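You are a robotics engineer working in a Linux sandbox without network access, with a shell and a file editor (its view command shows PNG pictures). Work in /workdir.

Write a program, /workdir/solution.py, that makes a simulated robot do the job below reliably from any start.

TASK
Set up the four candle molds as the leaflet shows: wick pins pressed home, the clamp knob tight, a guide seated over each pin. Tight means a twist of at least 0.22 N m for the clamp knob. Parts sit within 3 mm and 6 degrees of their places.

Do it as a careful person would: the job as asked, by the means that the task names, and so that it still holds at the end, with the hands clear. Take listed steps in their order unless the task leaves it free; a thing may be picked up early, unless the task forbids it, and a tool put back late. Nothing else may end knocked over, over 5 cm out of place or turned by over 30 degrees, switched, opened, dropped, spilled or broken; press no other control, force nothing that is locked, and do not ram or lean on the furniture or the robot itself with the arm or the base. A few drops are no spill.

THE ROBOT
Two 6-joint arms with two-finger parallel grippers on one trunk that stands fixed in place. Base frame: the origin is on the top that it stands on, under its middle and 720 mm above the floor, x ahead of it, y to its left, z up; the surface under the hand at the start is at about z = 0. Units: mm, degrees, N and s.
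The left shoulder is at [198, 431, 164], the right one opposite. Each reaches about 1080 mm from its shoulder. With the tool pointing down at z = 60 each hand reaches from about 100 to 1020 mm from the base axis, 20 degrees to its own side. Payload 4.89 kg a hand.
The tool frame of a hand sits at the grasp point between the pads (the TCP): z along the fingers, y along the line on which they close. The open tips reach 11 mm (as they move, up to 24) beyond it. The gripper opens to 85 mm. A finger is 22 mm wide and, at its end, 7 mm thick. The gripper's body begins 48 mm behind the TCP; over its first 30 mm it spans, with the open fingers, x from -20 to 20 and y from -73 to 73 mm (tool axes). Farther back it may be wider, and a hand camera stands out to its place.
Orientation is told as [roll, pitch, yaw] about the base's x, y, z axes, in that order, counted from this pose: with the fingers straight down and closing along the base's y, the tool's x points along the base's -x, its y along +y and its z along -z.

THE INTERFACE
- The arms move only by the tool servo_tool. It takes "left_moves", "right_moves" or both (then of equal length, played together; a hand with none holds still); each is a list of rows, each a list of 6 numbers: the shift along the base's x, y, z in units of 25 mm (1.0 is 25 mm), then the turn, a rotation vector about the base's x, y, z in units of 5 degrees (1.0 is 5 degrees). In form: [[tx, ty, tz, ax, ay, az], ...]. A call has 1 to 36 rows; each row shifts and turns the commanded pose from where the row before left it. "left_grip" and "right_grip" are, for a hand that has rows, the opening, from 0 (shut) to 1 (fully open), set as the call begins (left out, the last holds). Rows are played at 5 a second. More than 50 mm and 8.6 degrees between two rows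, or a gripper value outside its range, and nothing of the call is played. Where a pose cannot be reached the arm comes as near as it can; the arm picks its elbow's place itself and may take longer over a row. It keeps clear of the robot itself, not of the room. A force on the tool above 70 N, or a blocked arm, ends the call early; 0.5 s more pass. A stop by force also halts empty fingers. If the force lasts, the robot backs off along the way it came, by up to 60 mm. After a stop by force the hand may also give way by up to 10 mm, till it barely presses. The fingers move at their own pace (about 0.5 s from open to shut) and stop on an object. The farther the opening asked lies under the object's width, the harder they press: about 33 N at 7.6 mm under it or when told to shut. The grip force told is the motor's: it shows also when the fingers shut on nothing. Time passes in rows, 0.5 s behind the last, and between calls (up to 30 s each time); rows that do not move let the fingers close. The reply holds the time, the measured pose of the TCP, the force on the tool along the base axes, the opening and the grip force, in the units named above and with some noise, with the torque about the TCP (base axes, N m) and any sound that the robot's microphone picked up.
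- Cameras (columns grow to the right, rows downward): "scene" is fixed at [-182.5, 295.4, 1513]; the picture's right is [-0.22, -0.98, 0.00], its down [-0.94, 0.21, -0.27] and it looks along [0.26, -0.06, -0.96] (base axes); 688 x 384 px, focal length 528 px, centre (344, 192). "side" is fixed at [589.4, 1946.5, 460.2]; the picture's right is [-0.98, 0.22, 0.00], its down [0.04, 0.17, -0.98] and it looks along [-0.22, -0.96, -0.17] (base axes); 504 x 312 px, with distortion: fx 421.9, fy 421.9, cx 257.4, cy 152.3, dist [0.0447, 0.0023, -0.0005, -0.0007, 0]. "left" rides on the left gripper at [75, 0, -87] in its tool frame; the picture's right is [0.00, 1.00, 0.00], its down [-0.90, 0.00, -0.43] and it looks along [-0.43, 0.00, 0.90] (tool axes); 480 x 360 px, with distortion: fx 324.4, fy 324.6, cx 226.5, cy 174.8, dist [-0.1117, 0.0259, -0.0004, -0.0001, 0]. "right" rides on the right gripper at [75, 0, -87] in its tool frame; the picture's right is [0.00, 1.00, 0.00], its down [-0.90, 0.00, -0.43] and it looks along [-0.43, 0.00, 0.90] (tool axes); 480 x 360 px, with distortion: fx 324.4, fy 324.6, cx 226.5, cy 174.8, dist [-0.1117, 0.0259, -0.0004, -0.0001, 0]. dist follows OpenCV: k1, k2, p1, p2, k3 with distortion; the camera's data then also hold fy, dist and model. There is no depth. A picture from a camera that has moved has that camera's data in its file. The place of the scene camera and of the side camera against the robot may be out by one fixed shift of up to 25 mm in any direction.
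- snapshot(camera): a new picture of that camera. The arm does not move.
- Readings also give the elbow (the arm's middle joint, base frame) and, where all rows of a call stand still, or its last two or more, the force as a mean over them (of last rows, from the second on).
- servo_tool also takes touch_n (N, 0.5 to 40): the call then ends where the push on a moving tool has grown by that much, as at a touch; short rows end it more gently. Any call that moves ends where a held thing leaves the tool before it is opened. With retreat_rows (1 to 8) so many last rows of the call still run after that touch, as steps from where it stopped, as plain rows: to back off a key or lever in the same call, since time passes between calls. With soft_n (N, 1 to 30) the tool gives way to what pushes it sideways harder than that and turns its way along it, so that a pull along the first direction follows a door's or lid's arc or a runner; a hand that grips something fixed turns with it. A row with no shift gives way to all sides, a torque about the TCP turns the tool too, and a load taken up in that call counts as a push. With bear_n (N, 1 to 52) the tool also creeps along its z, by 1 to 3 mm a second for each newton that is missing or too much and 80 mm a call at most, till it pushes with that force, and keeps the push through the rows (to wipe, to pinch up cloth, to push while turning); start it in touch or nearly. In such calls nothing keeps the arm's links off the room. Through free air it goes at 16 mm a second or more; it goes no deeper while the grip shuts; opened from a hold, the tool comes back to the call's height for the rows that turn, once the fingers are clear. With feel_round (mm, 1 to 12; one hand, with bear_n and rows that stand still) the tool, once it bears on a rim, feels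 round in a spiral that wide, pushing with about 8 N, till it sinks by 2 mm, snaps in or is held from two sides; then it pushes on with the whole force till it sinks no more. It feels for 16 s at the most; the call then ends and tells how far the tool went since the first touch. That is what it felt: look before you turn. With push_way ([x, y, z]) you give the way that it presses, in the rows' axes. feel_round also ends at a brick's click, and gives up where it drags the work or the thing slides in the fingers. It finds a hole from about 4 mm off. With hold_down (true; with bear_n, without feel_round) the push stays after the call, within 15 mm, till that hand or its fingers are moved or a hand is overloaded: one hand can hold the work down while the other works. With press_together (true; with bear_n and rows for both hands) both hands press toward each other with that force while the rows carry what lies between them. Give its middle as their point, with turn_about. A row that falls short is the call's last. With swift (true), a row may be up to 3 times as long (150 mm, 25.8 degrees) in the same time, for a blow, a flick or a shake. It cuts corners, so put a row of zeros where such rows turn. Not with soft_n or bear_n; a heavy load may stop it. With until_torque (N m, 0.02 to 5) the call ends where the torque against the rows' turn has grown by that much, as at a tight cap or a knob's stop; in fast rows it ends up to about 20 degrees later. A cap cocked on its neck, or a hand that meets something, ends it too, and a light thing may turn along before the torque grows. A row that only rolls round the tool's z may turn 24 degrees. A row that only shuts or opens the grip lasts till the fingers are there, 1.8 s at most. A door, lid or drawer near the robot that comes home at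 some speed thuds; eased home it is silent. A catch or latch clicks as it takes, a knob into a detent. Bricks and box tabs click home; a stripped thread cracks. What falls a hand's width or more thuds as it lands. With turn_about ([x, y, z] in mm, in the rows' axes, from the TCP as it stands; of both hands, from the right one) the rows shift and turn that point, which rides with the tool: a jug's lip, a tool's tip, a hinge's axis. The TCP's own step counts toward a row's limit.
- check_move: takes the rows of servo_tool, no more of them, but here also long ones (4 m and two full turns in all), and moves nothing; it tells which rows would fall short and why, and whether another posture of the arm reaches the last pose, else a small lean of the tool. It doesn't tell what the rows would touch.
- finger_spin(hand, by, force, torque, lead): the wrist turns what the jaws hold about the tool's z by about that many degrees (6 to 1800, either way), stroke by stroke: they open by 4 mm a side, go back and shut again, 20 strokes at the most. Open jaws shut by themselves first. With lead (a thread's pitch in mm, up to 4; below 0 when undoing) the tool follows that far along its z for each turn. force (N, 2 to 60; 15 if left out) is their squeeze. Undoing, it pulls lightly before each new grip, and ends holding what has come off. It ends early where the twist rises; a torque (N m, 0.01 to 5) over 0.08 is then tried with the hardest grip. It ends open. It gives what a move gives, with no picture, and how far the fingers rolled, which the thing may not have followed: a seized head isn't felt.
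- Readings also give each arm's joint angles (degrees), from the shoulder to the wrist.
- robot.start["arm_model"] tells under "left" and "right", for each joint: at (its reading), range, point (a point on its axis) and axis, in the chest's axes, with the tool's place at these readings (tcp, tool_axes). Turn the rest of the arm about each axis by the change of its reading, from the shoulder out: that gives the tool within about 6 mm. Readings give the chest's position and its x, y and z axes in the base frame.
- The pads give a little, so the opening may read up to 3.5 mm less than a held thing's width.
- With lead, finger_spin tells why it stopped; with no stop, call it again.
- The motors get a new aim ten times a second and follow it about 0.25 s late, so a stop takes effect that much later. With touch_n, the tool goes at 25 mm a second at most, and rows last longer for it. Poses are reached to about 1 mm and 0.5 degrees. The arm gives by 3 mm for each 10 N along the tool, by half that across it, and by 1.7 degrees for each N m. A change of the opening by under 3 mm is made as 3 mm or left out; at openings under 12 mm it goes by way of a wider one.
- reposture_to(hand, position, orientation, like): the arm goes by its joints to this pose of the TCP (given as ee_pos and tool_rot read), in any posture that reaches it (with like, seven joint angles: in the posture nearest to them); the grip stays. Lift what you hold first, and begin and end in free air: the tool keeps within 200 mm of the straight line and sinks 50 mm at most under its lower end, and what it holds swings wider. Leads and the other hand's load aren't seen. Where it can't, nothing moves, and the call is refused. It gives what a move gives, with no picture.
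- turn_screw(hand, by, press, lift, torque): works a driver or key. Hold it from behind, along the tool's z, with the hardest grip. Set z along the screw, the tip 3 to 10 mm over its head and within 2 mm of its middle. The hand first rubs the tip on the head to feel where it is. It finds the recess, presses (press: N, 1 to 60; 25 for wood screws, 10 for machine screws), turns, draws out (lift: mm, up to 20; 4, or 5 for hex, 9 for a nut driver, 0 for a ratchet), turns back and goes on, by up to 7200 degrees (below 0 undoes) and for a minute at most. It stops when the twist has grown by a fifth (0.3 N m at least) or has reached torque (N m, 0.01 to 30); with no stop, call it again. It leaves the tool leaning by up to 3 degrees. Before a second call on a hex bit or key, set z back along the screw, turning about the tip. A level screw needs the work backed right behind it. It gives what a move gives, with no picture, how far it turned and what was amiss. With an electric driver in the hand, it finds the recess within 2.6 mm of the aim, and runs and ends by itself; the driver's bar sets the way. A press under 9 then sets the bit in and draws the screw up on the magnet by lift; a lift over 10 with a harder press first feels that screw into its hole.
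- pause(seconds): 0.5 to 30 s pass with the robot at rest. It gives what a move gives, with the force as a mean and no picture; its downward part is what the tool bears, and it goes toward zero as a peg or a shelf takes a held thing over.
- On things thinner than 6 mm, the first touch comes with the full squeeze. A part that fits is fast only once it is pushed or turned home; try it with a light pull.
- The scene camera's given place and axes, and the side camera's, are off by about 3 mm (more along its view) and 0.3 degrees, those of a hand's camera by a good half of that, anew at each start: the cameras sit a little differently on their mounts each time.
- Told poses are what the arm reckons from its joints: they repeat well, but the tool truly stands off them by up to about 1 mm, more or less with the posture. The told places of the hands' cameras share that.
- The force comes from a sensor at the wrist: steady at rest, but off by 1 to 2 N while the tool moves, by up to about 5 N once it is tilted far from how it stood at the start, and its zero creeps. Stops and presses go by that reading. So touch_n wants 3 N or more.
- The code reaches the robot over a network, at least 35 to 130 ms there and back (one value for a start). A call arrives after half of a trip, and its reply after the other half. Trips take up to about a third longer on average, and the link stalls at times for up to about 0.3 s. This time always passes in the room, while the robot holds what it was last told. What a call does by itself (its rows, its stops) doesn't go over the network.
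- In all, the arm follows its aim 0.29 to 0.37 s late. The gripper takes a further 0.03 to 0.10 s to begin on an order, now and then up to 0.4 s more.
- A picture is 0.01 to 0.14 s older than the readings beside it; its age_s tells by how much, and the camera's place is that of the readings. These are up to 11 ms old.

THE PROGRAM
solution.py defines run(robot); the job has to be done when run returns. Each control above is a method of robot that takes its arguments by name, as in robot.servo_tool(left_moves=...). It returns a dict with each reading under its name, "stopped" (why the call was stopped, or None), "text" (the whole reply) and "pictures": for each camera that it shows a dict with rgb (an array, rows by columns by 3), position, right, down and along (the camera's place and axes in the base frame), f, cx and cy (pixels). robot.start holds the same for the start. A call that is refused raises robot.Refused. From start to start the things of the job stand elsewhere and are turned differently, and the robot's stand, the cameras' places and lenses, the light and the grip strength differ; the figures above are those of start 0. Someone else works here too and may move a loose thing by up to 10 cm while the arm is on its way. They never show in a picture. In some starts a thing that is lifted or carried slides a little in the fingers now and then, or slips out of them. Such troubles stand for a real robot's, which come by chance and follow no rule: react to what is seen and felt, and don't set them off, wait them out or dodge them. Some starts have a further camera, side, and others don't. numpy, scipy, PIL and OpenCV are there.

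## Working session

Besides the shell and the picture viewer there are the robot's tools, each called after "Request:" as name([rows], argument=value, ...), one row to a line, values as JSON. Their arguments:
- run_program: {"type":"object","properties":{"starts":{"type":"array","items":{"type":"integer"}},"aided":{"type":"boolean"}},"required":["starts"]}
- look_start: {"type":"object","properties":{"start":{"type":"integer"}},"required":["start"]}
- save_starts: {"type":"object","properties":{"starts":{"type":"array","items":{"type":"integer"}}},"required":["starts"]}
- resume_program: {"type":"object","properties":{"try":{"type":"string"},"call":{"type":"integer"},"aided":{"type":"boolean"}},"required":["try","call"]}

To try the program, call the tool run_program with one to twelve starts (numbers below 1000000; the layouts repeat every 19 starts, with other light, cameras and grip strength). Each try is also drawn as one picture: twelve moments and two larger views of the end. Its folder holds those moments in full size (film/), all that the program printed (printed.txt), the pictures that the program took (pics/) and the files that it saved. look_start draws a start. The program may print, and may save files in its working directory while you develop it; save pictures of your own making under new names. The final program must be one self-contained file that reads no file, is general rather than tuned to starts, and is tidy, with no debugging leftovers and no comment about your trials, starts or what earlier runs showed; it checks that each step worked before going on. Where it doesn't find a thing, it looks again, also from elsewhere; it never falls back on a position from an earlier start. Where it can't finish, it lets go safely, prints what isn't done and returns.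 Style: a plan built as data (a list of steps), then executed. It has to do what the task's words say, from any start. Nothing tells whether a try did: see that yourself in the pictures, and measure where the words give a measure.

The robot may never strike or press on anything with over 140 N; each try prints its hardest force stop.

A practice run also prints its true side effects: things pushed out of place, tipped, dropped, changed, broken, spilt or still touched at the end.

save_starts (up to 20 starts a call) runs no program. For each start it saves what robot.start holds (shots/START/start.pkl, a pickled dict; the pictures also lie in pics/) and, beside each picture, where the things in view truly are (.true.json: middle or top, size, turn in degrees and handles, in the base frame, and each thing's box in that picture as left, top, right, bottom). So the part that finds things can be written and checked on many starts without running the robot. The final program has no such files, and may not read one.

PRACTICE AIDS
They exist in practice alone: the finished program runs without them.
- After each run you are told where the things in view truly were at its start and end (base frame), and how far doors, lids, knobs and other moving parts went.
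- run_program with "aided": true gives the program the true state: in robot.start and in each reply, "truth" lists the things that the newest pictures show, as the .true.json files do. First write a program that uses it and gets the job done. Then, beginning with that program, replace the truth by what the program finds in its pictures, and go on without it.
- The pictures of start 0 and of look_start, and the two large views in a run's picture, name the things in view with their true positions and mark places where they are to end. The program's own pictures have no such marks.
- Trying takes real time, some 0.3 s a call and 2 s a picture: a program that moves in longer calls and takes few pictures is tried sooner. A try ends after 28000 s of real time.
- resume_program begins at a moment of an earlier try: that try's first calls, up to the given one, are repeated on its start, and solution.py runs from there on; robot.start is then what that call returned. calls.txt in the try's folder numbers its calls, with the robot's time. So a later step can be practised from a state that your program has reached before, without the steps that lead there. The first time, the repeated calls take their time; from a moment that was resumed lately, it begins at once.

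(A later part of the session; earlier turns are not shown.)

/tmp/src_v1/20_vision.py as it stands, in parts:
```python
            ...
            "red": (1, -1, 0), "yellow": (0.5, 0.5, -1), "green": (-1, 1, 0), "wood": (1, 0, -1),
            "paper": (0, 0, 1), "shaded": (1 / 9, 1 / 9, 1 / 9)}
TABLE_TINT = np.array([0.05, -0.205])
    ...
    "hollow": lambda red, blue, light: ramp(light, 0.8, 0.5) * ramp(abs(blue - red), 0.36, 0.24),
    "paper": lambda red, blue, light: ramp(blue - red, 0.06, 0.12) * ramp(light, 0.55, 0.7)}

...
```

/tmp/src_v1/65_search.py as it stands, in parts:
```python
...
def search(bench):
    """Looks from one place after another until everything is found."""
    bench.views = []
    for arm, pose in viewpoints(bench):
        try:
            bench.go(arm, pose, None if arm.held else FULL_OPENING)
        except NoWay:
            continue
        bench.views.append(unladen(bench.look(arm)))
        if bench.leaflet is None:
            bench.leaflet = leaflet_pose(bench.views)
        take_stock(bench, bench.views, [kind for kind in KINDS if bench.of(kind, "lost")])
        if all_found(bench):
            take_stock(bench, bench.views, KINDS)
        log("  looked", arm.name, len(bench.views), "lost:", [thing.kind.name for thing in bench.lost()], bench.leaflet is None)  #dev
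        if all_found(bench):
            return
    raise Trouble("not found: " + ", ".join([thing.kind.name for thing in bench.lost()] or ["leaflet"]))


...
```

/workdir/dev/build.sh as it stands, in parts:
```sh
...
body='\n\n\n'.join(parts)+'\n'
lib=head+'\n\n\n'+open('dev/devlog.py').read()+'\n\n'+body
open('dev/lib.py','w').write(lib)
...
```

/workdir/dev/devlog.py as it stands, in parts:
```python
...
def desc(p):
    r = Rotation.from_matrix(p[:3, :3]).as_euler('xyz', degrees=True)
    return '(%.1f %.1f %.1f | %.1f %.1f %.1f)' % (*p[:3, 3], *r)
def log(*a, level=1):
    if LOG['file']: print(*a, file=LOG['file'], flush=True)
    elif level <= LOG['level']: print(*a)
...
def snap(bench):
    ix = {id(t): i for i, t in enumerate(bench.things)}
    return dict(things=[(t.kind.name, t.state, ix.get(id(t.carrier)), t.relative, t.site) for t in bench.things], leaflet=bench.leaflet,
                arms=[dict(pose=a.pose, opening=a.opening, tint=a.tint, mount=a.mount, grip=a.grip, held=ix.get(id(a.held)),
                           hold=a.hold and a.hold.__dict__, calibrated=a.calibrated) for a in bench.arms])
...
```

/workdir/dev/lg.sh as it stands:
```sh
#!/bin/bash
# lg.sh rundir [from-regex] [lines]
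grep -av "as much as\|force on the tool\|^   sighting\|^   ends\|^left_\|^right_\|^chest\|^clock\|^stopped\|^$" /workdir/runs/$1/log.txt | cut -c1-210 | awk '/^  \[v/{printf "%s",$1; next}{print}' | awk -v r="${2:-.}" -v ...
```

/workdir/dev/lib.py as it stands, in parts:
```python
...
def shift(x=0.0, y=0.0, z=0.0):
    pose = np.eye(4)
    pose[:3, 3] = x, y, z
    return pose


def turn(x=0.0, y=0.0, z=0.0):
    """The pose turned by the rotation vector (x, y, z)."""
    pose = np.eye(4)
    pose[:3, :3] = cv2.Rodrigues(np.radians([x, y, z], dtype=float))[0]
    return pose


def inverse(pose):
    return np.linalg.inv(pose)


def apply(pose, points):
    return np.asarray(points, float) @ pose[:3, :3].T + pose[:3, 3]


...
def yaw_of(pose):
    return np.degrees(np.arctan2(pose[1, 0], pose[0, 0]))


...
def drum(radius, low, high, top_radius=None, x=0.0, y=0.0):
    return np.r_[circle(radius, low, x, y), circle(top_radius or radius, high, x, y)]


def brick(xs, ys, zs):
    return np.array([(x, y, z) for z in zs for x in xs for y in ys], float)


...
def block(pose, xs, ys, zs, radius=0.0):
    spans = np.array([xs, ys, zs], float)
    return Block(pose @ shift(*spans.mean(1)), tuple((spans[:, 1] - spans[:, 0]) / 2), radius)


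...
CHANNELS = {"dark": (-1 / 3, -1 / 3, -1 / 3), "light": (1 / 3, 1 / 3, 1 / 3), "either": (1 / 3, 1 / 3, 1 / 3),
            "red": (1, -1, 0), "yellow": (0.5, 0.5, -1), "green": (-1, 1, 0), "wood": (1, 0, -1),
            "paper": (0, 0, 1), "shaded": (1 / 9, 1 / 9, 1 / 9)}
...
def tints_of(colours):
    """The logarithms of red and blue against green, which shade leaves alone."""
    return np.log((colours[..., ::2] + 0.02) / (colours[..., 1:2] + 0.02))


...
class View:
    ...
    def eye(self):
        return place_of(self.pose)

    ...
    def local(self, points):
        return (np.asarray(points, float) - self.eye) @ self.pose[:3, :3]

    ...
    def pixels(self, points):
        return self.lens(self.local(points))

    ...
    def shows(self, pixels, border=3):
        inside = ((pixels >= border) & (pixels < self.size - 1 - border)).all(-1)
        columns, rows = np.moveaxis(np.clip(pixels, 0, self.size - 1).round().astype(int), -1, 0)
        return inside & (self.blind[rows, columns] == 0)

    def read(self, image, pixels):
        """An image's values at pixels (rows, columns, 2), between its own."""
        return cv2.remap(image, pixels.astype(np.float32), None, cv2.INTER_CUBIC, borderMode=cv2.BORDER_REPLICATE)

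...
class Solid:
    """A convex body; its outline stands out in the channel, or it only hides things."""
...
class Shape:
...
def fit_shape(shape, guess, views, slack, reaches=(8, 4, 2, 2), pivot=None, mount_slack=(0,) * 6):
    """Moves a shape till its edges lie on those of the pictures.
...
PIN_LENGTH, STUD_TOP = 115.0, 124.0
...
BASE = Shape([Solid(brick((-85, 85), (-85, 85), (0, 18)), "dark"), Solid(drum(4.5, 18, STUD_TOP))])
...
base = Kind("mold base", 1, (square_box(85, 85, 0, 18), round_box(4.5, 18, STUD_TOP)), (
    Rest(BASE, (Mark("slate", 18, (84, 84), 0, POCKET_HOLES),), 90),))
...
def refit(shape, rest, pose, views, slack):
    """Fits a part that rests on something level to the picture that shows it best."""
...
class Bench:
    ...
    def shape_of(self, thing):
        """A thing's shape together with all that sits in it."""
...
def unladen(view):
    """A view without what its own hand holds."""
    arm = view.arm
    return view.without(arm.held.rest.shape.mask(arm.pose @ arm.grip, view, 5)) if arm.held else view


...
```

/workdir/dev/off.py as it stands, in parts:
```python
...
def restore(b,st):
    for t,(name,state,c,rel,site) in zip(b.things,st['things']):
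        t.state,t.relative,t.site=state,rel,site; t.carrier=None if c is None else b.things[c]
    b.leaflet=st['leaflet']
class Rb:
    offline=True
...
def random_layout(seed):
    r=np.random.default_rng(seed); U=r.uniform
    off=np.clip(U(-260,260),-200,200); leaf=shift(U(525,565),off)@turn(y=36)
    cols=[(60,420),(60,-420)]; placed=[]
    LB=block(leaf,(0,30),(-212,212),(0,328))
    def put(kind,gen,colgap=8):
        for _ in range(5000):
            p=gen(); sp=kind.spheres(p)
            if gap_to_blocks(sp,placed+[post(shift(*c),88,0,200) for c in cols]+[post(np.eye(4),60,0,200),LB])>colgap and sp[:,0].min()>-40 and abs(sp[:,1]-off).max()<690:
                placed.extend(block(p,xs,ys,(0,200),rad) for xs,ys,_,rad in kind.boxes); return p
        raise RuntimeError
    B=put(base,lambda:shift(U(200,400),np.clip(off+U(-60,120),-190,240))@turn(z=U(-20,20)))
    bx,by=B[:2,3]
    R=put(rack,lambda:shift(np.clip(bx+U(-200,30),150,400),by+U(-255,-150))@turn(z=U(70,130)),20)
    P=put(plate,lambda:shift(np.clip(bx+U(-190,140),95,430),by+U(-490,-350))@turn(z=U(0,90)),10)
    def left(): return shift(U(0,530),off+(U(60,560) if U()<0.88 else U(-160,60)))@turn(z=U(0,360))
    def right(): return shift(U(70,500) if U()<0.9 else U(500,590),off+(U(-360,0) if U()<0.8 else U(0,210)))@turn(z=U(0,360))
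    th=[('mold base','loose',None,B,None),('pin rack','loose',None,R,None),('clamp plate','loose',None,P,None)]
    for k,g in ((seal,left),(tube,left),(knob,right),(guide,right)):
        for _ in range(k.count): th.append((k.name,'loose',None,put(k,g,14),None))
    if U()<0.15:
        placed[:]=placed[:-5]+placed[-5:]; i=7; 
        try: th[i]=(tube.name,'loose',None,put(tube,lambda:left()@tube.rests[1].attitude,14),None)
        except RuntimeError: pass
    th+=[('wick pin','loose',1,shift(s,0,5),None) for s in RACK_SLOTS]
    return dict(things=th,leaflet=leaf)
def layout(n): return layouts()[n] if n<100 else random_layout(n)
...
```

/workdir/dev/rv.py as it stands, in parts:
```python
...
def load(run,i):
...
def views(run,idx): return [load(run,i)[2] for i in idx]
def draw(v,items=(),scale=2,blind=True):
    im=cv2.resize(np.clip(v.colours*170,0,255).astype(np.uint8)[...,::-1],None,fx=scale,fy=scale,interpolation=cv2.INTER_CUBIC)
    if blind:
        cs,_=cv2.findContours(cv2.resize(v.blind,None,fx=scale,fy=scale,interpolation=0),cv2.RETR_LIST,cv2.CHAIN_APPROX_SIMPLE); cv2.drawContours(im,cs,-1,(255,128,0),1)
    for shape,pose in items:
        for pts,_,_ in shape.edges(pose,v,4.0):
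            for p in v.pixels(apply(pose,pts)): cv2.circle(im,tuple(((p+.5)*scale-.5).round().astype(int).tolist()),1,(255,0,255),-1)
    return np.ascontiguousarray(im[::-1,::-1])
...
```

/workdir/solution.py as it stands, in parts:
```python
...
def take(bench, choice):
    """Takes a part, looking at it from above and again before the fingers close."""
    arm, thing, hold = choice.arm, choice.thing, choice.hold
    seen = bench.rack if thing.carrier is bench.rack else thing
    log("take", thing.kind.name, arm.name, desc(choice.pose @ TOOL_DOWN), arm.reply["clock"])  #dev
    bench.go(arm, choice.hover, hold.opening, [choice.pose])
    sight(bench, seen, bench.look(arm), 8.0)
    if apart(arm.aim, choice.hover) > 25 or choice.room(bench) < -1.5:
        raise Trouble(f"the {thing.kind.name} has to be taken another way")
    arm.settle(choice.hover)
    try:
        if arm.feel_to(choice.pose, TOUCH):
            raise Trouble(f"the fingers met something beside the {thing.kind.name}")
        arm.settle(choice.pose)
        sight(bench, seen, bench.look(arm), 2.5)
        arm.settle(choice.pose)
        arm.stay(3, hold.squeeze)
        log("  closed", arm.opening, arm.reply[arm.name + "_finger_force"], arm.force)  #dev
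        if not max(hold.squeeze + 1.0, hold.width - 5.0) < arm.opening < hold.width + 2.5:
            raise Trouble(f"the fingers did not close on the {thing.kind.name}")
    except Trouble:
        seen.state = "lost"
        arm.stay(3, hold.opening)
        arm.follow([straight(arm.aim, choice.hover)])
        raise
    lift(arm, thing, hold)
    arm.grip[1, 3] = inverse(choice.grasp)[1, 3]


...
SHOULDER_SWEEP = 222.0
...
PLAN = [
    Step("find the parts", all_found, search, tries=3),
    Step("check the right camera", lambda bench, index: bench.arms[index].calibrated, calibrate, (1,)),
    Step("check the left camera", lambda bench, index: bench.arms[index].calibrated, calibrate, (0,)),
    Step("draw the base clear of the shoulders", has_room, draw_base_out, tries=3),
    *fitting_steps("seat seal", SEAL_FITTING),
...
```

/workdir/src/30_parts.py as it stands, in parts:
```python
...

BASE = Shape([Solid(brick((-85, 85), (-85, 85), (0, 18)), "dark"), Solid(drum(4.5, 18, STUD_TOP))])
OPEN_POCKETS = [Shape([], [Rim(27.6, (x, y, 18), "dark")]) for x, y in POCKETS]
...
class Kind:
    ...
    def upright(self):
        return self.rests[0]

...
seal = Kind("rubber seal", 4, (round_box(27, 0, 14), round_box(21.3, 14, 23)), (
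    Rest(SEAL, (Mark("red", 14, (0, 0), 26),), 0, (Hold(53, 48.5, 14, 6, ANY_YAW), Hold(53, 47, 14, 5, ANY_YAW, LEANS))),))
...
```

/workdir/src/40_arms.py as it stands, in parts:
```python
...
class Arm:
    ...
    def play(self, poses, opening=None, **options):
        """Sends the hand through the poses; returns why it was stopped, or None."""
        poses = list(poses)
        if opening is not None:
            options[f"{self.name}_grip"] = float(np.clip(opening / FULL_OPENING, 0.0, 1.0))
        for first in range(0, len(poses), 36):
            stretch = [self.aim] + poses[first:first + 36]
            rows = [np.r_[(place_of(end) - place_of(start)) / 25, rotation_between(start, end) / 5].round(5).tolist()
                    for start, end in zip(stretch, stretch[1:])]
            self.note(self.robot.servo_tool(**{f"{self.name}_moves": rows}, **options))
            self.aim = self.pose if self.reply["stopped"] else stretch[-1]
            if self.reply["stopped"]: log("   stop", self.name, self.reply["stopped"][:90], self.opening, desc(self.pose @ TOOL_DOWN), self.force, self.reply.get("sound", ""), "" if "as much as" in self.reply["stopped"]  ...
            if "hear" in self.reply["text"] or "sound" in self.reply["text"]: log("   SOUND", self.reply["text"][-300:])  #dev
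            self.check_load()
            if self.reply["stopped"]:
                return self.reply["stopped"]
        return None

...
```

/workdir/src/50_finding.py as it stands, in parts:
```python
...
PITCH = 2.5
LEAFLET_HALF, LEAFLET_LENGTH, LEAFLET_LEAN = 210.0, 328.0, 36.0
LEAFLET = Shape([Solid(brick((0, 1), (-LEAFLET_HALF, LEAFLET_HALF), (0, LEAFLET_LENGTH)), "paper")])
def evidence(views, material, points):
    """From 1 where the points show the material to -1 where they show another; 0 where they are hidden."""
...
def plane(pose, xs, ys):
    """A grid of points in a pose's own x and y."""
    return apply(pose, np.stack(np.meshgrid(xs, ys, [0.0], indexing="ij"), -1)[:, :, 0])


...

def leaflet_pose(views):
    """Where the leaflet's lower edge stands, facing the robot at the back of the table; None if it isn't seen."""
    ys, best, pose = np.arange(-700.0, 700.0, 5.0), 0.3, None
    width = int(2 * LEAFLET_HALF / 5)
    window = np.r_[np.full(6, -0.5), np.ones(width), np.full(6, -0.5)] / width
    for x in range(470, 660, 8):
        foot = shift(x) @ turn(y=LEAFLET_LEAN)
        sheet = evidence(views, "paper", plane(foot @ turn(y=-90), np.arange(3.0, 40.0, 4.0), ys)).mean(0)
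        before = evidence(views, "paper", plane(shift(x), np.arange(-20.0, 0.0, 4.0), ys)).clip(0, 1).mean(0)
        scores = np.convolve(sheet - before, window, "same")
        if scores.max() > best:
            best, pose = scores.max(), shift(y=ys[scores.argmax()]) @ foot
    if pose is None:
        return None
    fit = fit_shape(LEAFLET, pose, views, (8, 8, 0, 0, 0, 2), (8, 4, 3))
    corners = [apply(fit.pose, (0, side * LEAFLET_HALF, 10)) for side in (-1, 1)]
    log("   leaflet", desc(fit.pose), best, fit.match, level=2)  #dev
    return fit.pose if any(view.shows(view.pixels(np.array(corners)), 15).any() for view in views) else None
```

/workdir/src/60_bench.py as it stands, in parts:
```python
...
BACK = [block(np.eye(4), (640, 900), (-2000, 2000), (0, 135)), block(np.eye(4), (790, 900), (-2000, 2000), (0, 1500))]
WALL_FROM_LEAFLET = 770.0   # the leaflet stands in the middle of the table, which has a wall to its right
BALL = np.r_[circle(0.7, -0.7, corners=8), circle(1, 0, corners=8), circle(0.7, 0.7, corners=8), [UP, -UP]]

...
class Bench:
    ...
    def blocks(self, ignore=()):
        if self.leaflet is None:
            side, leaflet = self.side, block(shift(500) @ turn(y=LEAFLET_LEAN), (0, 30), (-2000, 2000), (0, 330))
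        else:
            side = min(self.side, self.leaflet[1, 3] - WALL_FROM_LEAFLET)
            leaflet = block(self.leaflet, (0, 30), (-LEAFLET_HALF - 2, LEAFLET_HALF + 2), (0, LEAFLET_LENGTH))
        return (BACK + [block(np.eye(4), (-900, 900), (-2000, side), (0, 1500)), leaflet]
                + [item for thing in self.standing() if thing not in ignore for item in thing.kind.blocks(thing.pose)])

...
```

View /tmp/a.png

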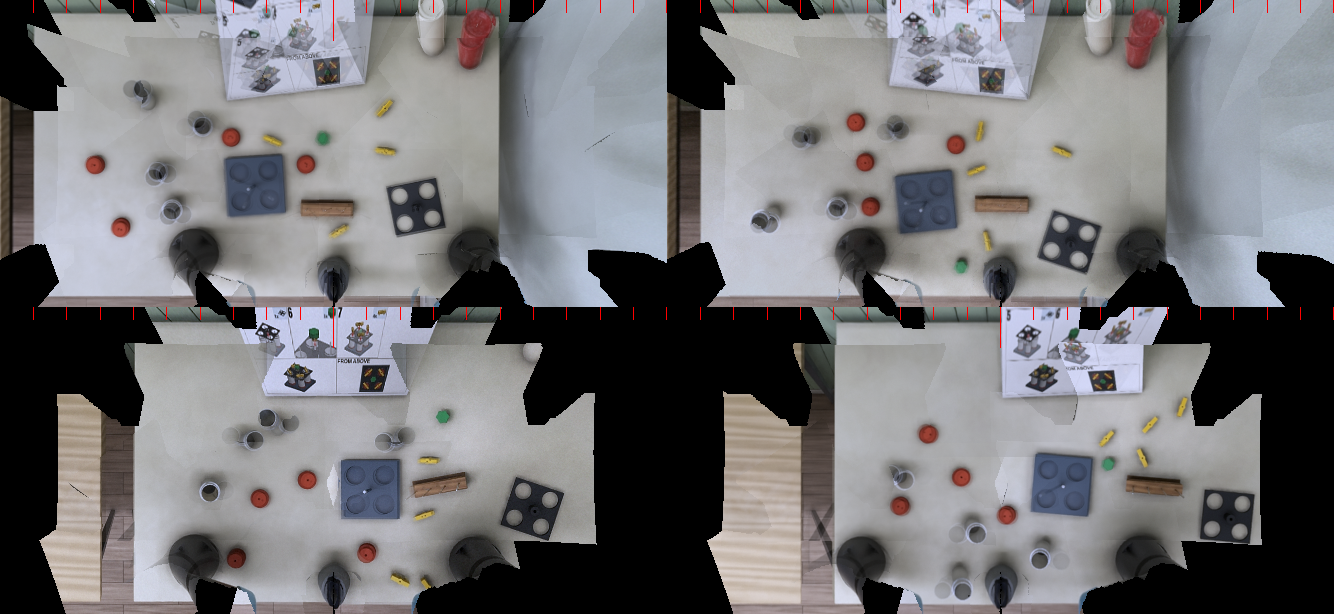

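```bash
cd /workdir; python3 - <<'E'
def sub(f,a,b):
    s=open(f).read(); assert s.count(a)==1,(f,a,s.count(a)); open(f,'w').write(s.replace(a,b))
f='src/50_finding.py'
s=open(f).read()
i=s.index('def leaflet_pose(')
s=s[:i]+'''def leaflet_pose(views):
    """Where the leaflet's lower edge stands, facing the robot at the back of the table; None if it isn't seen."""
    xs, ys = np.arange(400.0, 740.0, 4.0), np.arange(-700.0, 700.0, 4.0)
    paper, best, pose = evidence(views, "paper", plane(shift(z=3), xs, ys)), 0.45, None
    for yaw in range(-20, 21, 2):
        x, y, _ = np.moveaxis(plane(turn(z=-yaw), np.arange(-112, 113, 4), np.arange(-240, 241, 4)), 2, 0)
        sheet = (abs(x - 10) < 10) & (abs(y) < LEAFLET_HALF)
        around = (abs(x) < 20) & (abs(y) < LEAFLET_HALF + 24) & ~sheet
        scores = sum(cv2.filter2D(layer, -1, kernel, borderType=cv2.BORDER_CONSTANT)
                     for layer, kernel in ((paper, sheet / sheet.sum()), (paper.clip(0, 1), around / -around.sum())))
        if scores.max() > best:
            i, j = np.unravel_index(scores.argmax(), scores.shape)
            best, pose = scores.max(), shift(xs[i], ys[j]) @ turn(z=yaw) @ turn(y=LEAFLET_LEAN)
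    if pose is None:
        return None
    fit = fit_shape(LEAFLET, pose, views, (5, 10, 0, 0, 0, 2), (10, 6, 3, 3))
    corners = apply(fit.pose, brick((0,), (-LEAFLET_HALF, LEAFLET_HALF), (10,)))
    log("   leaflet", desc(pose), desc(fit.pose), round(best, 2), round(fit.match, 2))  #dev
    return fit.pose if sum(view.shows(view.pixels(corners), 10) for view in views).all() else None


def table_end(views):
    """How far to the right the pictures show the table to reach."""
    ys = np.arange(-400.0, -1000.0, -5.0)
    shown = (evidence(views, "table", plane(np.eye(4), np.arange(200.0, 620.0, 5.0), ys)) > 0.3).mean(0) > 0.3
    return ys[np.argmin(np.r_[shown[1:], False])]
'''
open(f,'w').write(s)
f='src/60_bench.py'
sub(f,'WALL_FROM_LEAFLET = 770.0   # the leaflet stands in the middle of the table, which has a wall to its right\n','')
sub(f,'''            side, leaflet = self.side, block(shift(500) @ turn(y=LEAFLET_LEAN), (0, 30), (-2000, 2000), (0, 330))
        else:
            side = min(self.side, self.leaflet[1, 3] - WALL_FROM_LEAFLET)
''','''            leaflet = block(shift(500) @ turn(y=LEAFLET_LEAN), (0, 30), (-2000, 2000), (0, LEAFLET_LENGTH))
        else:
''')
sub(f,'(-2000, side)','(-2000, self.side)')
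sub('src/65_search.py','''        if bench.leaflet is None:
            bench.leaflet''','''        bench.side = min(bench.side, table_end(bench.views) - 70)
        if bench.leaflet is None:
            bench.leaflet''')
sub('dev/devlog.py','leaflet=bench.leaflet,','leaflet=bench.leaflet, side=bench.side,')
sub('dev/off.py',"    b.leaflet=st['leaflet']\n","    b.leaflet=st['leaflet']; b.side=min(b.side,st.get('side',0))\n")
sub('dev/off.py',"leaf=shift(U(525,565),off)@turn(y=36)","dy=U(-90,90); leaf=shift(U(535,560),off+dy)@turn(z=U(-8,8))@turn(y=36)")
sub('dev/off.py',"return dict(things=th,leaflet=leaf)","return dict(things=th,leaflet=leaf,side=max(off-765,-850))")
E
dev/build.sh; cd dev; cat > t1.py <<'E'
from rv import *
ims=[]
for run,n in (('024_start12',15),('024_start7',15),('024_start10',6),('024_start11',6)):
    vs=views(run,range(1,n+1)); print(run)
    for k in sorted({1,3,4,5,6,n}):
        t0=time.time(); p=leaflet_pose(vs[:k]); print(k,p is not None,table_end(vs[:k]),round(time.time()-t0,2))
    ims.append(draw(vs[5],[(LEAFLET,p)] if p is not None else [],1.4))
sheet(ims,2)
E
python3 t1.py
```

```text
024_start12
1 False -400.0 0.1
3 False -400.0 0.13
4 False -500.0 0.12
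5 False -500.0 0.12
   leaflet (544.0 112.0 0.0 | 0.0 36.0 6.0) (544.3 109.9 0.0 | 0.0 36.0 7.1) 0.47 0.51
6 True -500.0 0.14
15 False -525.0 0.27
024_start7
1 False -400.0 0.1
3 False -400.0 0.12
4 False -500.0 0.11
5 False -500.0 0.12
   leaflet (544.0 128.0 0.0 | -0.0 36.0 -6.0) (542.5 125.5 0.0 | 0.0 36.0 -5.9) 0.53 0.64
6 True -500.0 0.15
15 False -525.0 0.25
024_start10
1 False -400.0 0.1
3 False -400.0 0.12
4 False -780.0 0.11
5 False -780.0 0.11
   leaflet (552.0 -4.0 0.0 | 0.0 36.0 0.0) (555.1 -12.6 0.0 | 0.0 36.0 0.3) 0.79 0.5
6 True -780.0 0.14
024_start11
1 False -400.0 0.1
3 False -400.0 0.12
4 False -775.0 0.11
5 False -775.0 0.12
   leaflet (556.0 -216.0 0.0 | 0.0 36.0 2.0) (557.5 -214.9 0.0 | -0.0 36.0 2.1) 0.7 0.77
6 True -775.0 0.15
```

View /tmp/a.png

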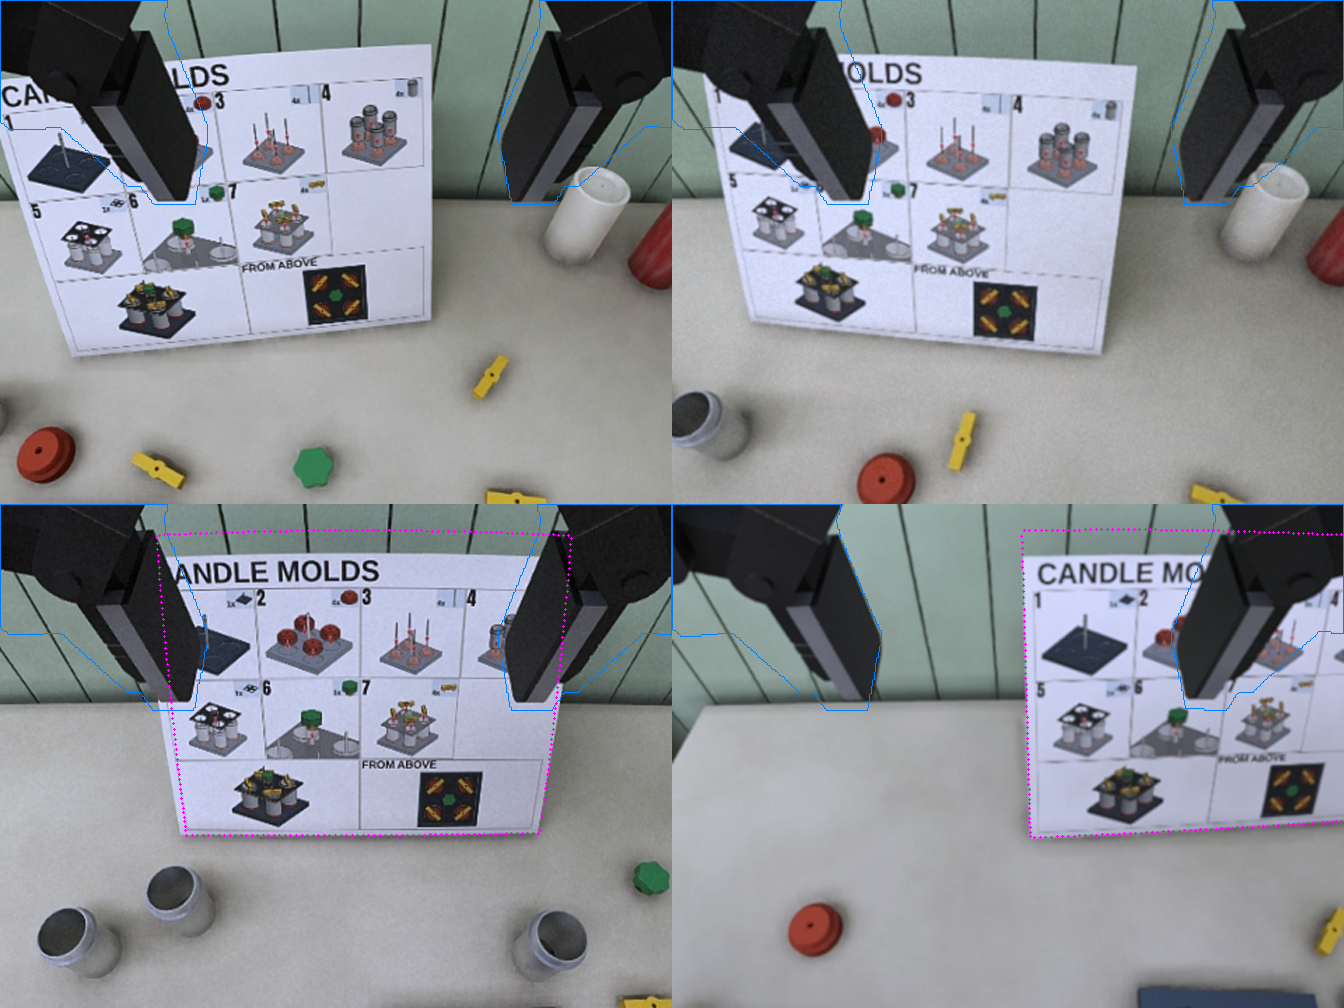

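```bash
cd /workdir/dev; cat > t1.py <<'E'
from rv import *
for run,n,g in (('024_start12',15,(544,110,7)),('024_start7',15,(542.5,125.5,-6)),('024_start10',6,(555,-12,0)),('024_start11',6,(557,-215,2))):
    vs=views(run,range(1,n+1)); res=[]
    for L in (280,290,297,305,315,328):
        sh=Shape([Solid(brick((0,1),(-210,210),(0,L)),"paper")])
        for lean in (24,30,36):
            p=shift(*g[:2])@turn(z=g[2])@turn(y=lean)
            f=fit_shape(sh,p,vs,(5,10,0,0,3,2),(12,8,4,3,2),pivot=shift(*g[:2])@turn(z=g[2])); res.append((round(f.match,2),L,desc(f.pose)))
    print(run,sorted(res)[::-1][:3])
    p=shift(*g[:2])@turn(z=g[2])
    for i,v in enumerate(vs):
        out=[]
        for pts in (plane(p@turn(y=30)@turn(y=-90),np.arange(5,25,3.),np.arange(-200,200,5.)),plane(p,np.arange(-30,-8,3.),np.arange(-200,200,5.))):
            px=v.pixels(pts); m=v.shows(px)&(v.local(pts)[...,2]>0)
            if m.sum()>50:
                c=v.read(cv2.GaussianBlur(v.colours,(0,0),.7),px)[m]; t=tints_of(c); out.append('cool %s light %s'%(np.percentile(t[:,1]-t[:,0],(10,50,90)).round(2),np.percentile(c.mean(1),(10,50,90)).round(2)))
        if out: print('  ',i+1,' | '.join(out))
E
python3 t1.py
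```

```text
024_start12 [(0.63, 305, '(544.7 114.0 0.0 | 0.0 27.8 7.0)'), (0.63, 305, '(544.7 114.0 0.0 | -0.0 27.8 7.0)'), (0.63, 305, '(544.7 114.0 0.0 | -0.0 27.8 7.0)')]
   1 cool [0.09 0.11 0.13] light [1.   1.08 1.14] | cool [-0.02 -0.01  0.  ] light [0.92 0.99 1.02]
   4 cool [-0.03 -0.02 -0.01] light [0.9  0.98 1.02]
   6 cool [0.1  0.12 0.15] light [0.27 1.1  1.22] | cool [-0.03 -0.01  0.  ] light [0.88 0.97 1.04]
   7 cool [0.   0.11 0.12] light [0.71 1.12 1.17] | cool [-0.02 -0.01 -0.  ] light [0.99 1.05 1.1 ]
   11 cool [0.09 0.11 0.12] light [1.   1.11 1.2 ] | cool [-0.02 -0.01 -0.01] light [0.94 1.02 1.06]
   12 cool [0.1  0.11 0.15] light [0.41 1.02 1.13] | cool [-0.02 -0.01 -0.  ] light [0.9  0.96 1.  ]
   14 cool [0.07 0.1  0.11] light [0.74 1.   1.09] | cool [-0.04 -0.03 -0.01] light [0.87 0.94 0.97]
   15 cool [0.09 0.1  0.12] light [0.25 1.09 1.2 ] | cool [-0.03 -0.02 -0.01] light [0.91 1.   1.06]
024_start7 [(0.7, 280, '(542.2 127.6 0.0 | 0.0 28.2 -5.8)'), (0.7, 280, '(542.2 127.5 -0.0 | -0.0 28.2 -5.8)'), (0.7, 280, '(542.2 127.5 -0.0 | -0.0 28.2 -5.8)')]
   1 cool [0.08 0.1  0.12] light [0.34 1.05 1.16] | cool [-0.04 -0.03 -0.02] light [0.86 0.93 0.96]
   4 cool [0.1  0.11 0.13] light [0.34 1.13 1.23] | cool [-0.03 -0.01 -0.  ] light [0.91 1.01 1.06]
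   6 cool [0.11 0.14 0.16] light [0.33 1.2  1.31] | cool [-0.02 -0.01  0.  ] light [0.9  1.   1.05]
   7 cool [0.04 0.12 0.15] light [0.33 1.15 1.28] | cool [-0.02 -0.01  0.  ] light [1.01 1.07 1.11]
   11 cool [0.08 0.1  0.12] light [1.07 1.15 1.27] | cool [-0.06 -0.04 -0.03] light [0.88 0.98 1.03]
   12 cool [0.08 0.1  0.13] light [0.33 1.07 1.18] | cool [-0.05 -0.03 -0.02] light [0.88 0.96 0.99]
   14 cool [0.05 0.08 0.1 ] light [0.71 1.   1.1 ] | cool [-0.06 -0.05 -0.04] light [0.84 0.91 0.94]
   15 cool [0.08 0.12 0.13] light [0.29 1.15 1.27] | cool [-0.03 -0.01 -0.01] light [0.93 1.02 1.07]
024_start10 [(0.88, 305, '(553.0 -7.1 0.0 | 0.0 27.3 0.4)'), (0.88, 305, '(553.0 -7.1 0.0 | -0.0 27.5 0.3)'), (0.88, 305, '(553.0 -7.1 0.0 | -0.0 27.4 0.3)')]
   1 cool [-0.01 -0.    0.  ] light [0.94 1.   1.02]
   4 cool [0.   0.02 0.03] light [0.98 1.08 1.13]
   6 cool [0.11 0.13 0.17] light [0.29 1.06 1.19] | cool [-0.02  0.    0.02] light [0.81 0.91 1.  ]
024_start11 [(0.94, 315, '(557.3 -215.4 0.0 | 0.0 44.8 2.0)'), (0.94, 305, '(557.4 -214.9 0.0 | 0.0 37.1 2.1)'), (0.94, 305, '(557.3 -214.9 0.0 | 0.0 37.0 2.1)')]
   4 cool [0.07 0.14 0.16] light [0.33 1.22 1.35] | cool [0.01 0.02 0.03] light [1.   1.09 1.15]
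   6 cool [0.11 0.13 0.15] light [0.42 1.02 1.13] | cool [-0.02 -0.    0.02] light [0.79 0.88 0.95]
```

```bash
cd /workdir; sed -i 's/210.0, 328.0, 36.0/210.0, 303.0, 27.7/' src/50_finding.py; sed -i 's/ramp(blue - red, 0.06, 0.12) \* ramp(light, 0.55, 0.7)/ramp(blue - red, 0.035, 0.08) * ramp(light, 0.55, 0.7)/' src/20_vision.py; sed -i 's/table_end(bench.views) - 70/table_end(bench.views) - 60/' src/65_search.py; sed -i 's/turn(y=36)/turn(y=27.7)/g' dev/off.py; dev/build.sh; dev/lg.sh 024_start10 "seat seal 4" 22; dev/lg.sh 024_start10 "seat seal 4" 400 | grep -a "lowered\|felt\|spun\|knob (\|NOT\|inspect" | cut -c1-100;  dev/lg.sh 024_start11 "seat seal 1" 400 | grep -a "lowered\|felt\|spun\|knob (\|NOT" | cut -c1-100; dev/lg.sh 024_start1[01] | grep -c . ; cat /tmp/rand1.txt | wc -l
```

```text
== seat seal 4 293 real 299 cpu 29
take rubber seal left (67.8 280.7 24.8 | 0.0 45.0 -90.0) 292.9
[v034  sight rubber seal (0.5 -0.4 0.0 | 0.0 0.0 0.0) 0.91 1.0
[v035  sight rubber seal (-0.2 -0.3 0.0 | 0.0 0.0 0.0) 1.0 1.0
  closed 50.0 10.0 [-0.24 -1.1  -0.22]
set aside (150.0 135.0 -0.0 | 0.0 0.0 -0.0)
take rubber seal left (149.8 134.8 28.3 | 0.0 0.0 -60.1) 326.2
[v036  sight rubber seal (1.5 0.7 0.0 | 0.0 0.0 -0.0) 1.0 1.0
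[v037  sight rubber seal (0.1 -0.0 0.0 | 0.0 0.0 -0.0) 1.0 1.0
  closed 50.7 8.1 [-0.51 -0.48  1.45]
[v038  in hand (1.5 0.3 0.0 | -0.0 0.0 0.0) 0.98 free (1.2 0.2 0.2 | 0.0 2.3 0.0) 0.96 50.3
  sight mold base (1.3 0.6 0.0 | 0.0 0.0 -1.7) 0.45 0.35
!! seat seal 4: the mold base is not where it was
== find the parts 352 real 365 cpu 32
[v039  looked right 1 lost: [] False
== seat seal 4 377 real 401 cpu 35
[v040  in hand (0.2 -0.6 0.0 | 0.0 0.0 0.0) 0.99 free (-0.1 -0.6 0.0 | -0.0 2.9 -0.6) 0.95 50.3
  sight mold base (0.8 0.6 0.0 | 0.0 0.0 -0.7) 0.63 0.36
  lowered -0.1 True [ 0.3 -0.2] [-0.3 -0.6  0.2] 50.3
[v041  sight mold base (-0.8 -0.7 0.0 | 0.0 0.0 0.6) 0.72 0.61
  inspect rubber seal (-0.1 0.7 0.6 | 0.0 0.0 -0.0) 1.0 1.0
== press home wick pin 1 423 real 458 cpu 35
  lowered -0.1 True [ 0.3 -0.2] [-0.3 -0.6  0.2] 50.3
  inspect rubber seal (-0.1 0.7 0.6 | 0.0 0.0 -0.0) 1.0 1.0
  lowered -2.1 True [1.2 0.3] [1.8 1.2 3. ] 3.3
  lowered -2.1 True [0.1 0.5] [-0.3 -1.   2.6] 3.3
  lowered -2.2 True [0.7 0.7] [1.9 0.6 2.4] 3.3
  lowered -1.7 True [0.4 0.4] [0.1 0.1 2.1] 3.3
  lowered 0.1 True [0.2 0.4] [0.3 0.  1.5] 54.0
  inspect mold tube (0.4 0.2 0.4 | 0.0 0.0 0.0) 0.87 1.0
  lowered 0.2 True [ 0.3 -0.1] [-0.5 -1.1  0.3] 52.9
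  inspect mold tube (0.6 0.7 0.5 | 0.0 0.0 0.0) 0.84 1.0
  lowered -0.0 True [-0.2 -0.4] [-0.7 -0.6  0.5] 54.0
  inspect mold tube (-1.0 -0.6 0.0 | 0.0 0.0 0.0) 0.85 1.0
  lowered 0.1 True [-0.2  0.3] [ 0.  -1.7  0.6] 53.6
  inspect mold tube (-0.3 0.4 1.1 | 0.0 0.0 0.0) 0.85 1.0
  lowered -1.0 True [-0.  -0.8] [-1.1 -1.3  0.2] 25.9
  inspect clamp plate (-0.3 0.2 2.8 | 0.0 0.0 0.3) 0.54 0.84
[v076  sight clamp knob (-0.5 -0.6 0.0 | 0.0 0.0 1.0) 0.95 1.0
[v077  sight clamp knob (0.1 0.0 0.0 | 0.0 0.0 0.2) 0.85 1.0
  lowered -0.1 True [-0.3 -0.2] [-0.2 -0.5  1.5] 34.0
  spun 1080.0 7 3.8 None 1029.2
  spun 900.0 6 7.1 None 1092.8
  spun 199.0 4 8.3 the twist at the wrist rose to the torque asked for 1127.8
  spun 4.0 2 8.4 the twist at the wrist rose to the torque asked for 1141.0
[v079  knob (-0.4 -0.1 112.0 | 0.0 0.0 3.9) 0.8985507246376812
  lowered 0.4 True [ 0.1 -0.3] [0.8 0.  1.7] 55.9
  inspect pin guide (0.2 0.1 0.9 | 0.0 0.0 0.1) 0.86 1.0
  lowered 0.4 True [-0.3  0.3] [-0.7 -1.5  1.2] 55.9
  inspect pin guide (-0.2 0.4 0.6 | 0.0 0.0 0.1) 0.95 1.0
  lowered 0.4 True [ 0.2 -0. ] [-1.1 -0.4  1.1] 55.9
  inspect pin guide (-0.6 -0.3 0.8 | 0.0 0.0 -0.0) 0.91 1.0
  lowered -0.0 True [0.3 0.1] [-0.7 -0.5  1.2] 51.2
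  lowered -0.4 True [0.1 0.1] [0.1 0.3 1. ] 50.0
  lowered -0.9 True [0.3 0.4] [ 0.  -0.1  0.2] 49.6
  lowered -0.6 True [ 0.4 -0.2] [-0.4 -0.3 -0.1] 50.0
  lowered -1.4 True [0.7 0.5] [-0.5  0.4  2.2] 3.1
  lowered -2.0 True [0.5 0.5] [0.6 1.  2. ] 3.1
  lowered -2.7 True [ 0.5 -1.3] [1.6 0.1 1.2] 3.6
  lowered -2.5 True [ 0.8 -0.3] [ 1.8 -0.5  1.5] 3.1
  lowered 0.2 True [0.2 0.5] [-1.2 -0.1  0.9] 54.0
  lowered -0.1 True [ 0.1 -0. ] [ 0.3 -0.1  1.4] 53.5
  lowered 0.0 True [0.3 0.1] [0.  0.2 0.9] 54.0
  lowered -0.2 True [-0.1 -0. ] [0.1 0.4 1. ] 52.7
  lowered 18.3 True [-0.   0.5] [ 0.  -0.1 -2. ] 23.9
  felt -1.3 [0.4 1. ] [-1.14  0.03  3.17] stopped in row 10 (right hand): it sank and bears again, o
  lowered -1.3 True [0.6 0.9] [-1.   0.4  0.2] 23.9
[v070  sight clamp knob (0.2 -1.0 0.0 | 0.0 0.0 2.1) 0.84 1.0
[v071  sight clamp knob (0.0 0.1 0.0 | 0.0 0.0 -0.2) 0.8 1.0
  lowered 0.2 True [ 0.6 -0.4] [-0.4  1.  -0.4] 34.4
  spun 1080.0 7 4.4 None 918.5
  spun 990.0 7 7.7 None 985.6
  spun 109.0 3 7.9 the twist at the wrist rose to the torque asked for 1010.5
  spun 0.0 2 7.6 the twist at the wrist rose to the torque asked for 1022.7
[v073  knob (-0.5 0.4 113.8 | 0.0 0.0 4.4) 0.9076923076923077
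  lowered 0.1 True [0.5 0.1] [0.  1.4 1. ] 56.1
  lowered 0.5 True [ 0.5 -0.1] [-0.2  0.5  0.1] 56.1
  lowered 0.6 True [ 0.5 -0. ] [-0.2  0.6  0.6] 56.1
  lowered 0.4 True [0.1 0.1] [-0.1  0.7  0.7] 56.1
633
26
```

```bash
cd /workdir/dev; cat > t1.py <<'E'
from rv import *
ims=[]
for run,i in (('024_start10',38),('024_start10',41),('024_start10',28),('024_start10',74)):
    b,arm,v=load(run,i); v=unladen(v); sh=b.shape_of(b.base); f=refit(sh,b.base.rest,b.base.pose,[v],4.0); print(f.match)
    ims.append(draw(v,[(sh,f.pose)],1.4))
sheet(ims,2)
E
python3 t1.py
```

```text
0.4388185654008439
0.7875647668393783
0.7362637362637363
0.8866995073891626
```

View /tmp/a.png

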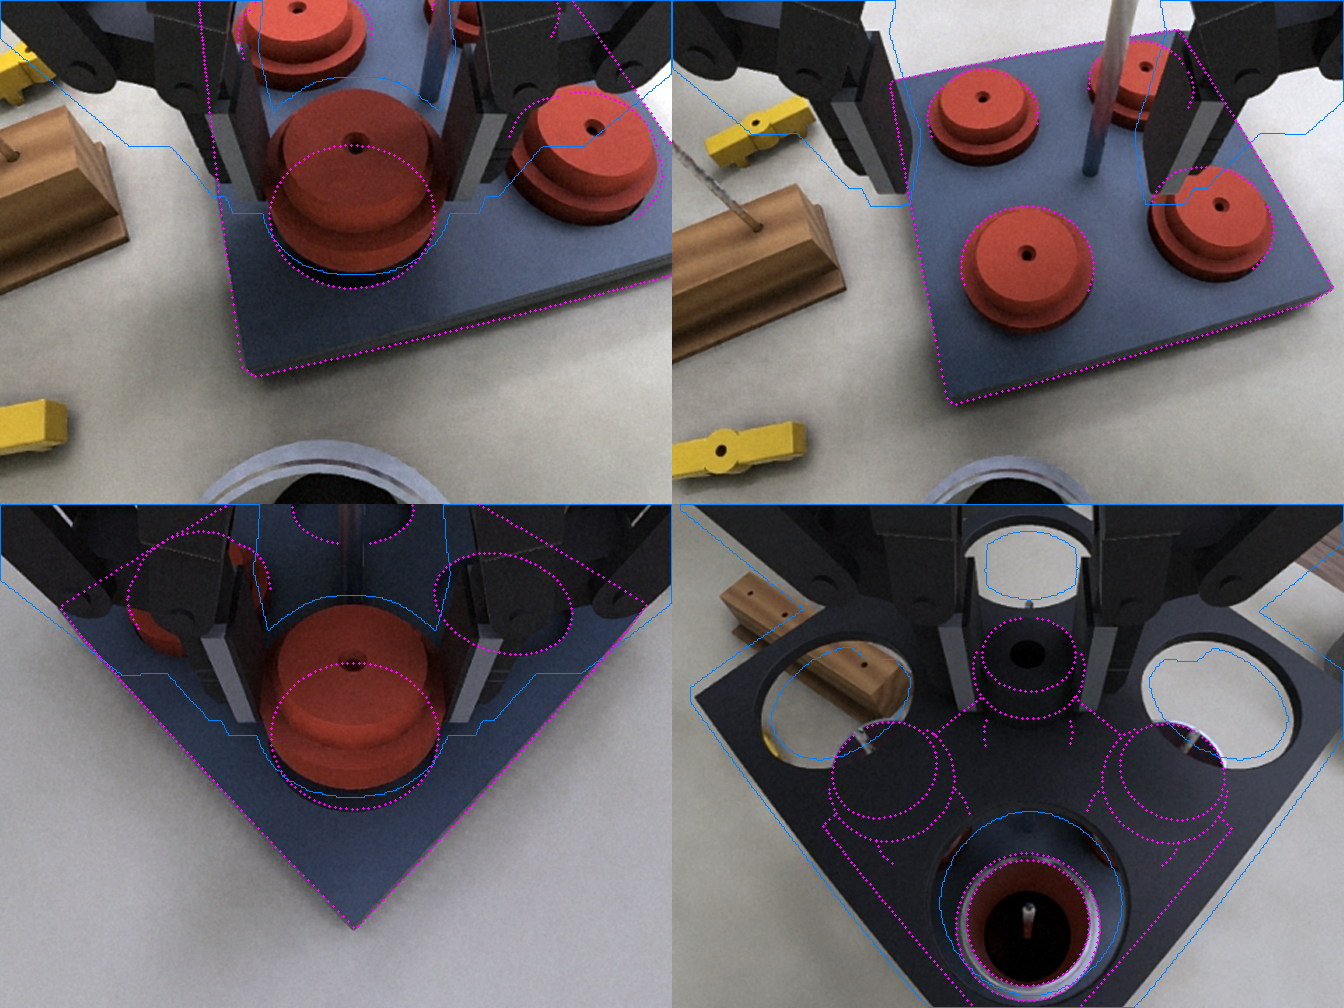

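```bash
cd /workdir/dev; cat > t1.py <<'E'
from rv import *
lib.log=lambda *a,**k:None
lib.CHANNELS['slate']=(-2,0,2); lib.CHANNELS['slate2']=(-2.3,-0.3,2)
TOP=lambda ch:Shape([Solid(brick((-85,85),(-85,85),(17.9,18)),ch),Solid(brick((-85,85),(-85,85),(0,17.9))),Solid(drum(4.5,18,STUD_TOP))])
for run in ('024_start10','024_start11'):
    lines=open(f'/workdir/runs/{run}/log.txt').read().split('\n'); idx=[]; last=None
    for l in lines:
        if l.startswith('  [v'): last=int(l[4:7])
        if 'sight mold base' in l: idx.append(last)
    ref=load(run,17)[0].base.pose; R={k:[] for k in ('dark','slate','slate2')}
    for i in idx:
        b,arm,v=load(run,i); v=unladen(v); b.base.put('loose',ref)
        for k in R:
            object.__setattr__(base.upright,'shape',BASE if k=='dark' else TOP(k))
            f=refit(b.shape_of(b.base),b.base.rest,ref,[v],4.0); o=inverse(ref)@f.pose
            R[k].append((o[0,3],o[1,3],yaw_of(o),f.match,f.seen,arm.name=='left'))
    for k,r in R.items():
        r=np.array(r); print(run,k,len(r),'rms',np.sqrt((r[:,:3]**2).mean(0)).round(2),'max',np.abs(r[:,:3]).max(0).round(2),'match',np.percentile(r[:,3],(0,10,50)).round(2))
E
python3 t1.py; grep -rn "seal" /workdir/runs/00[5-9]*/printed.txt /workdir/runs/01[0-7]*/printed.txt 2>/dev/null | grep -i "width\|grip\|open" | head -10 | cut -c1-200; grep -n "48.5\|grip=" /workdir/dev/e*.py | head -20 | cut -c1-200
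```

```text
024_start10 dark 30 rms [0.46 0.48 0.27] max [1.74 1.23 0.77] match [0.61 0.68 0.79]
024_start10 slate 30 rms [0.4  0.29 0.21] max [0.96 0.6  0.51] match [0.64 0.7  0.81]
024_start10 slate2 30 rms [0.33 0.21 0.17] max [0.68 0.44 0.46] match [0.67 0.72 0.9 ]
024_start11 dark 31 rms [0.37 0.7  0.19] max [0.71 1.16 0.41] match [0.54 0.62 0.74]
024_start11 slate 31 rms [0.41 0.59 0.34] max [1.43 1.17 1.49] match [0.55 0.62 0.76]
024_start11 slate2 31 rms [0.3  0.66 0.17] max [0.59 1.22 0.39] match [0.6  0.67 0.85]
/workdir/dev/e1.py:12:    L.held=S; S.state='held'; L.grip=inverse(L.pose)@f.pose; print('grip',desc(L.grip))
/workdir/dev/e2.py:19:    R.held=P; P.state='held'; R.grip=inverse(R.pose)@P.pose; print(desc(R.grip))
```

```bash
cd /workdir; python3 - <<'E'
def sub(f,a,b):
    s=open(f).read(); assert s.count(a)==1,(f,a,s.count(a)); open(f,'w').write(s.replace(a,b))
sub('src/20_vision.py','"paper": (0, 0, 1),','"slate": (-2.3, -0.3, 2), "paper": (0, 0, 1),')
sub('src/30_parts.py','''BASE = Shape([Solid(brick((-85, 85), (-85, 85), (0, 18)), "dark"), Solid(drum(4.5, 18, STUD_TOP))])''','''BASE = Shape([Solid(brick((-85, 85), (-85, 85), (17.9, 18)), "slate"), Solid(brick((-85, 85), (-85, 85), (0, 17.9))),
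              Solid(drum(4.5, 18, STUD_TOP))])''')
sub('src/40_arms.py','''            if "hear" in self.reply["text"] or "sound" in self.reply["text"]: log("   SOUND", self.reply["text"][-300:])  #dev
''','''            if "hear" in self.reply["text"] or "sound" in self.reply["text"]: log("   SOUND", [l for l in self.reply["text"].splitlines() if "hear" in l or "sound" in l], self.reply["clock"])  #dev
''')
sub('src/40_arms.py',', self.reply.get("sound", ""), "" if "as much as" in self.reply["stopped"] else self.reply["text"])',', self.reply["clock"])')
E
cat > dev/t_seal.py <<'E'
PLAN[:] = PLAN[:8]
_fit = fit_part
def _fit_part(bench, fitting, site):
    for h in seal.upright.holds:
        object.__setattr__(h, 'squeeze', (46, 43, 40, 34)[site]); object.__setattr__(h, 'width', 53)
    _fit(bench, fitting, site)
import dataclasses, inspect as _i
PLAN[4:8] = [dataclasses.replace(s, action=_fit_part) for s in PLAN[4:8]]
_has = has_room
def _room(bench):
    global SHOULDER_SWEEP
    if bench.base.pose is not None and not hasattr(bench, 'x0'):
        bench.x0 = 1
        if 250 < bench.base.pose[0, 3] and bench.base.pose[1, 3] > 220: SHOULDER_SWEEP = 280
    return _has(bench)
PLAN[3] = dataclasses.replace(PLAN[3], is_done=_room)
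E
dev/build.sh dev/t_seal.py; sed -i 's/hold.width - 5.0) < arm.opening/hold.width - 25.0) < arm.opening/' solution.py; python3 -c "import solution"; pkill -f off.py; grep -v ' ok ' /tmp/rand1.txt | cut -c1-200; wc -l /tmp/rand1.txt
```

```text
103 FAIL press home wick pin 3: no wick pin can be brought to its place takes seL seR seL seL > seL piR piR guR > guR > guR > tuL > guR > rows 351s cpu 430s
111 FAIL press home wick pin 1: no wick pin can be brought to its place takes seL seL seL seL guL > guL > knL > tuL > tuL > rows 238s cpu 542s
112 FAIL press home wick pin 3: no wick pin can be brought to its place takes seL seR seL seL piR piL knR > guR > guR > guR > guR > tuL > rows 414s cpu 102s
121 FAIL seat guide 4: no pin guide can be brought to its place takes seL seR seR seL piR piR piR piR tuL tuL tuL tuL plR knR > knR guR guR guR guL > rows 637s cpu 41s
26 /tmp/rand1.txt
```

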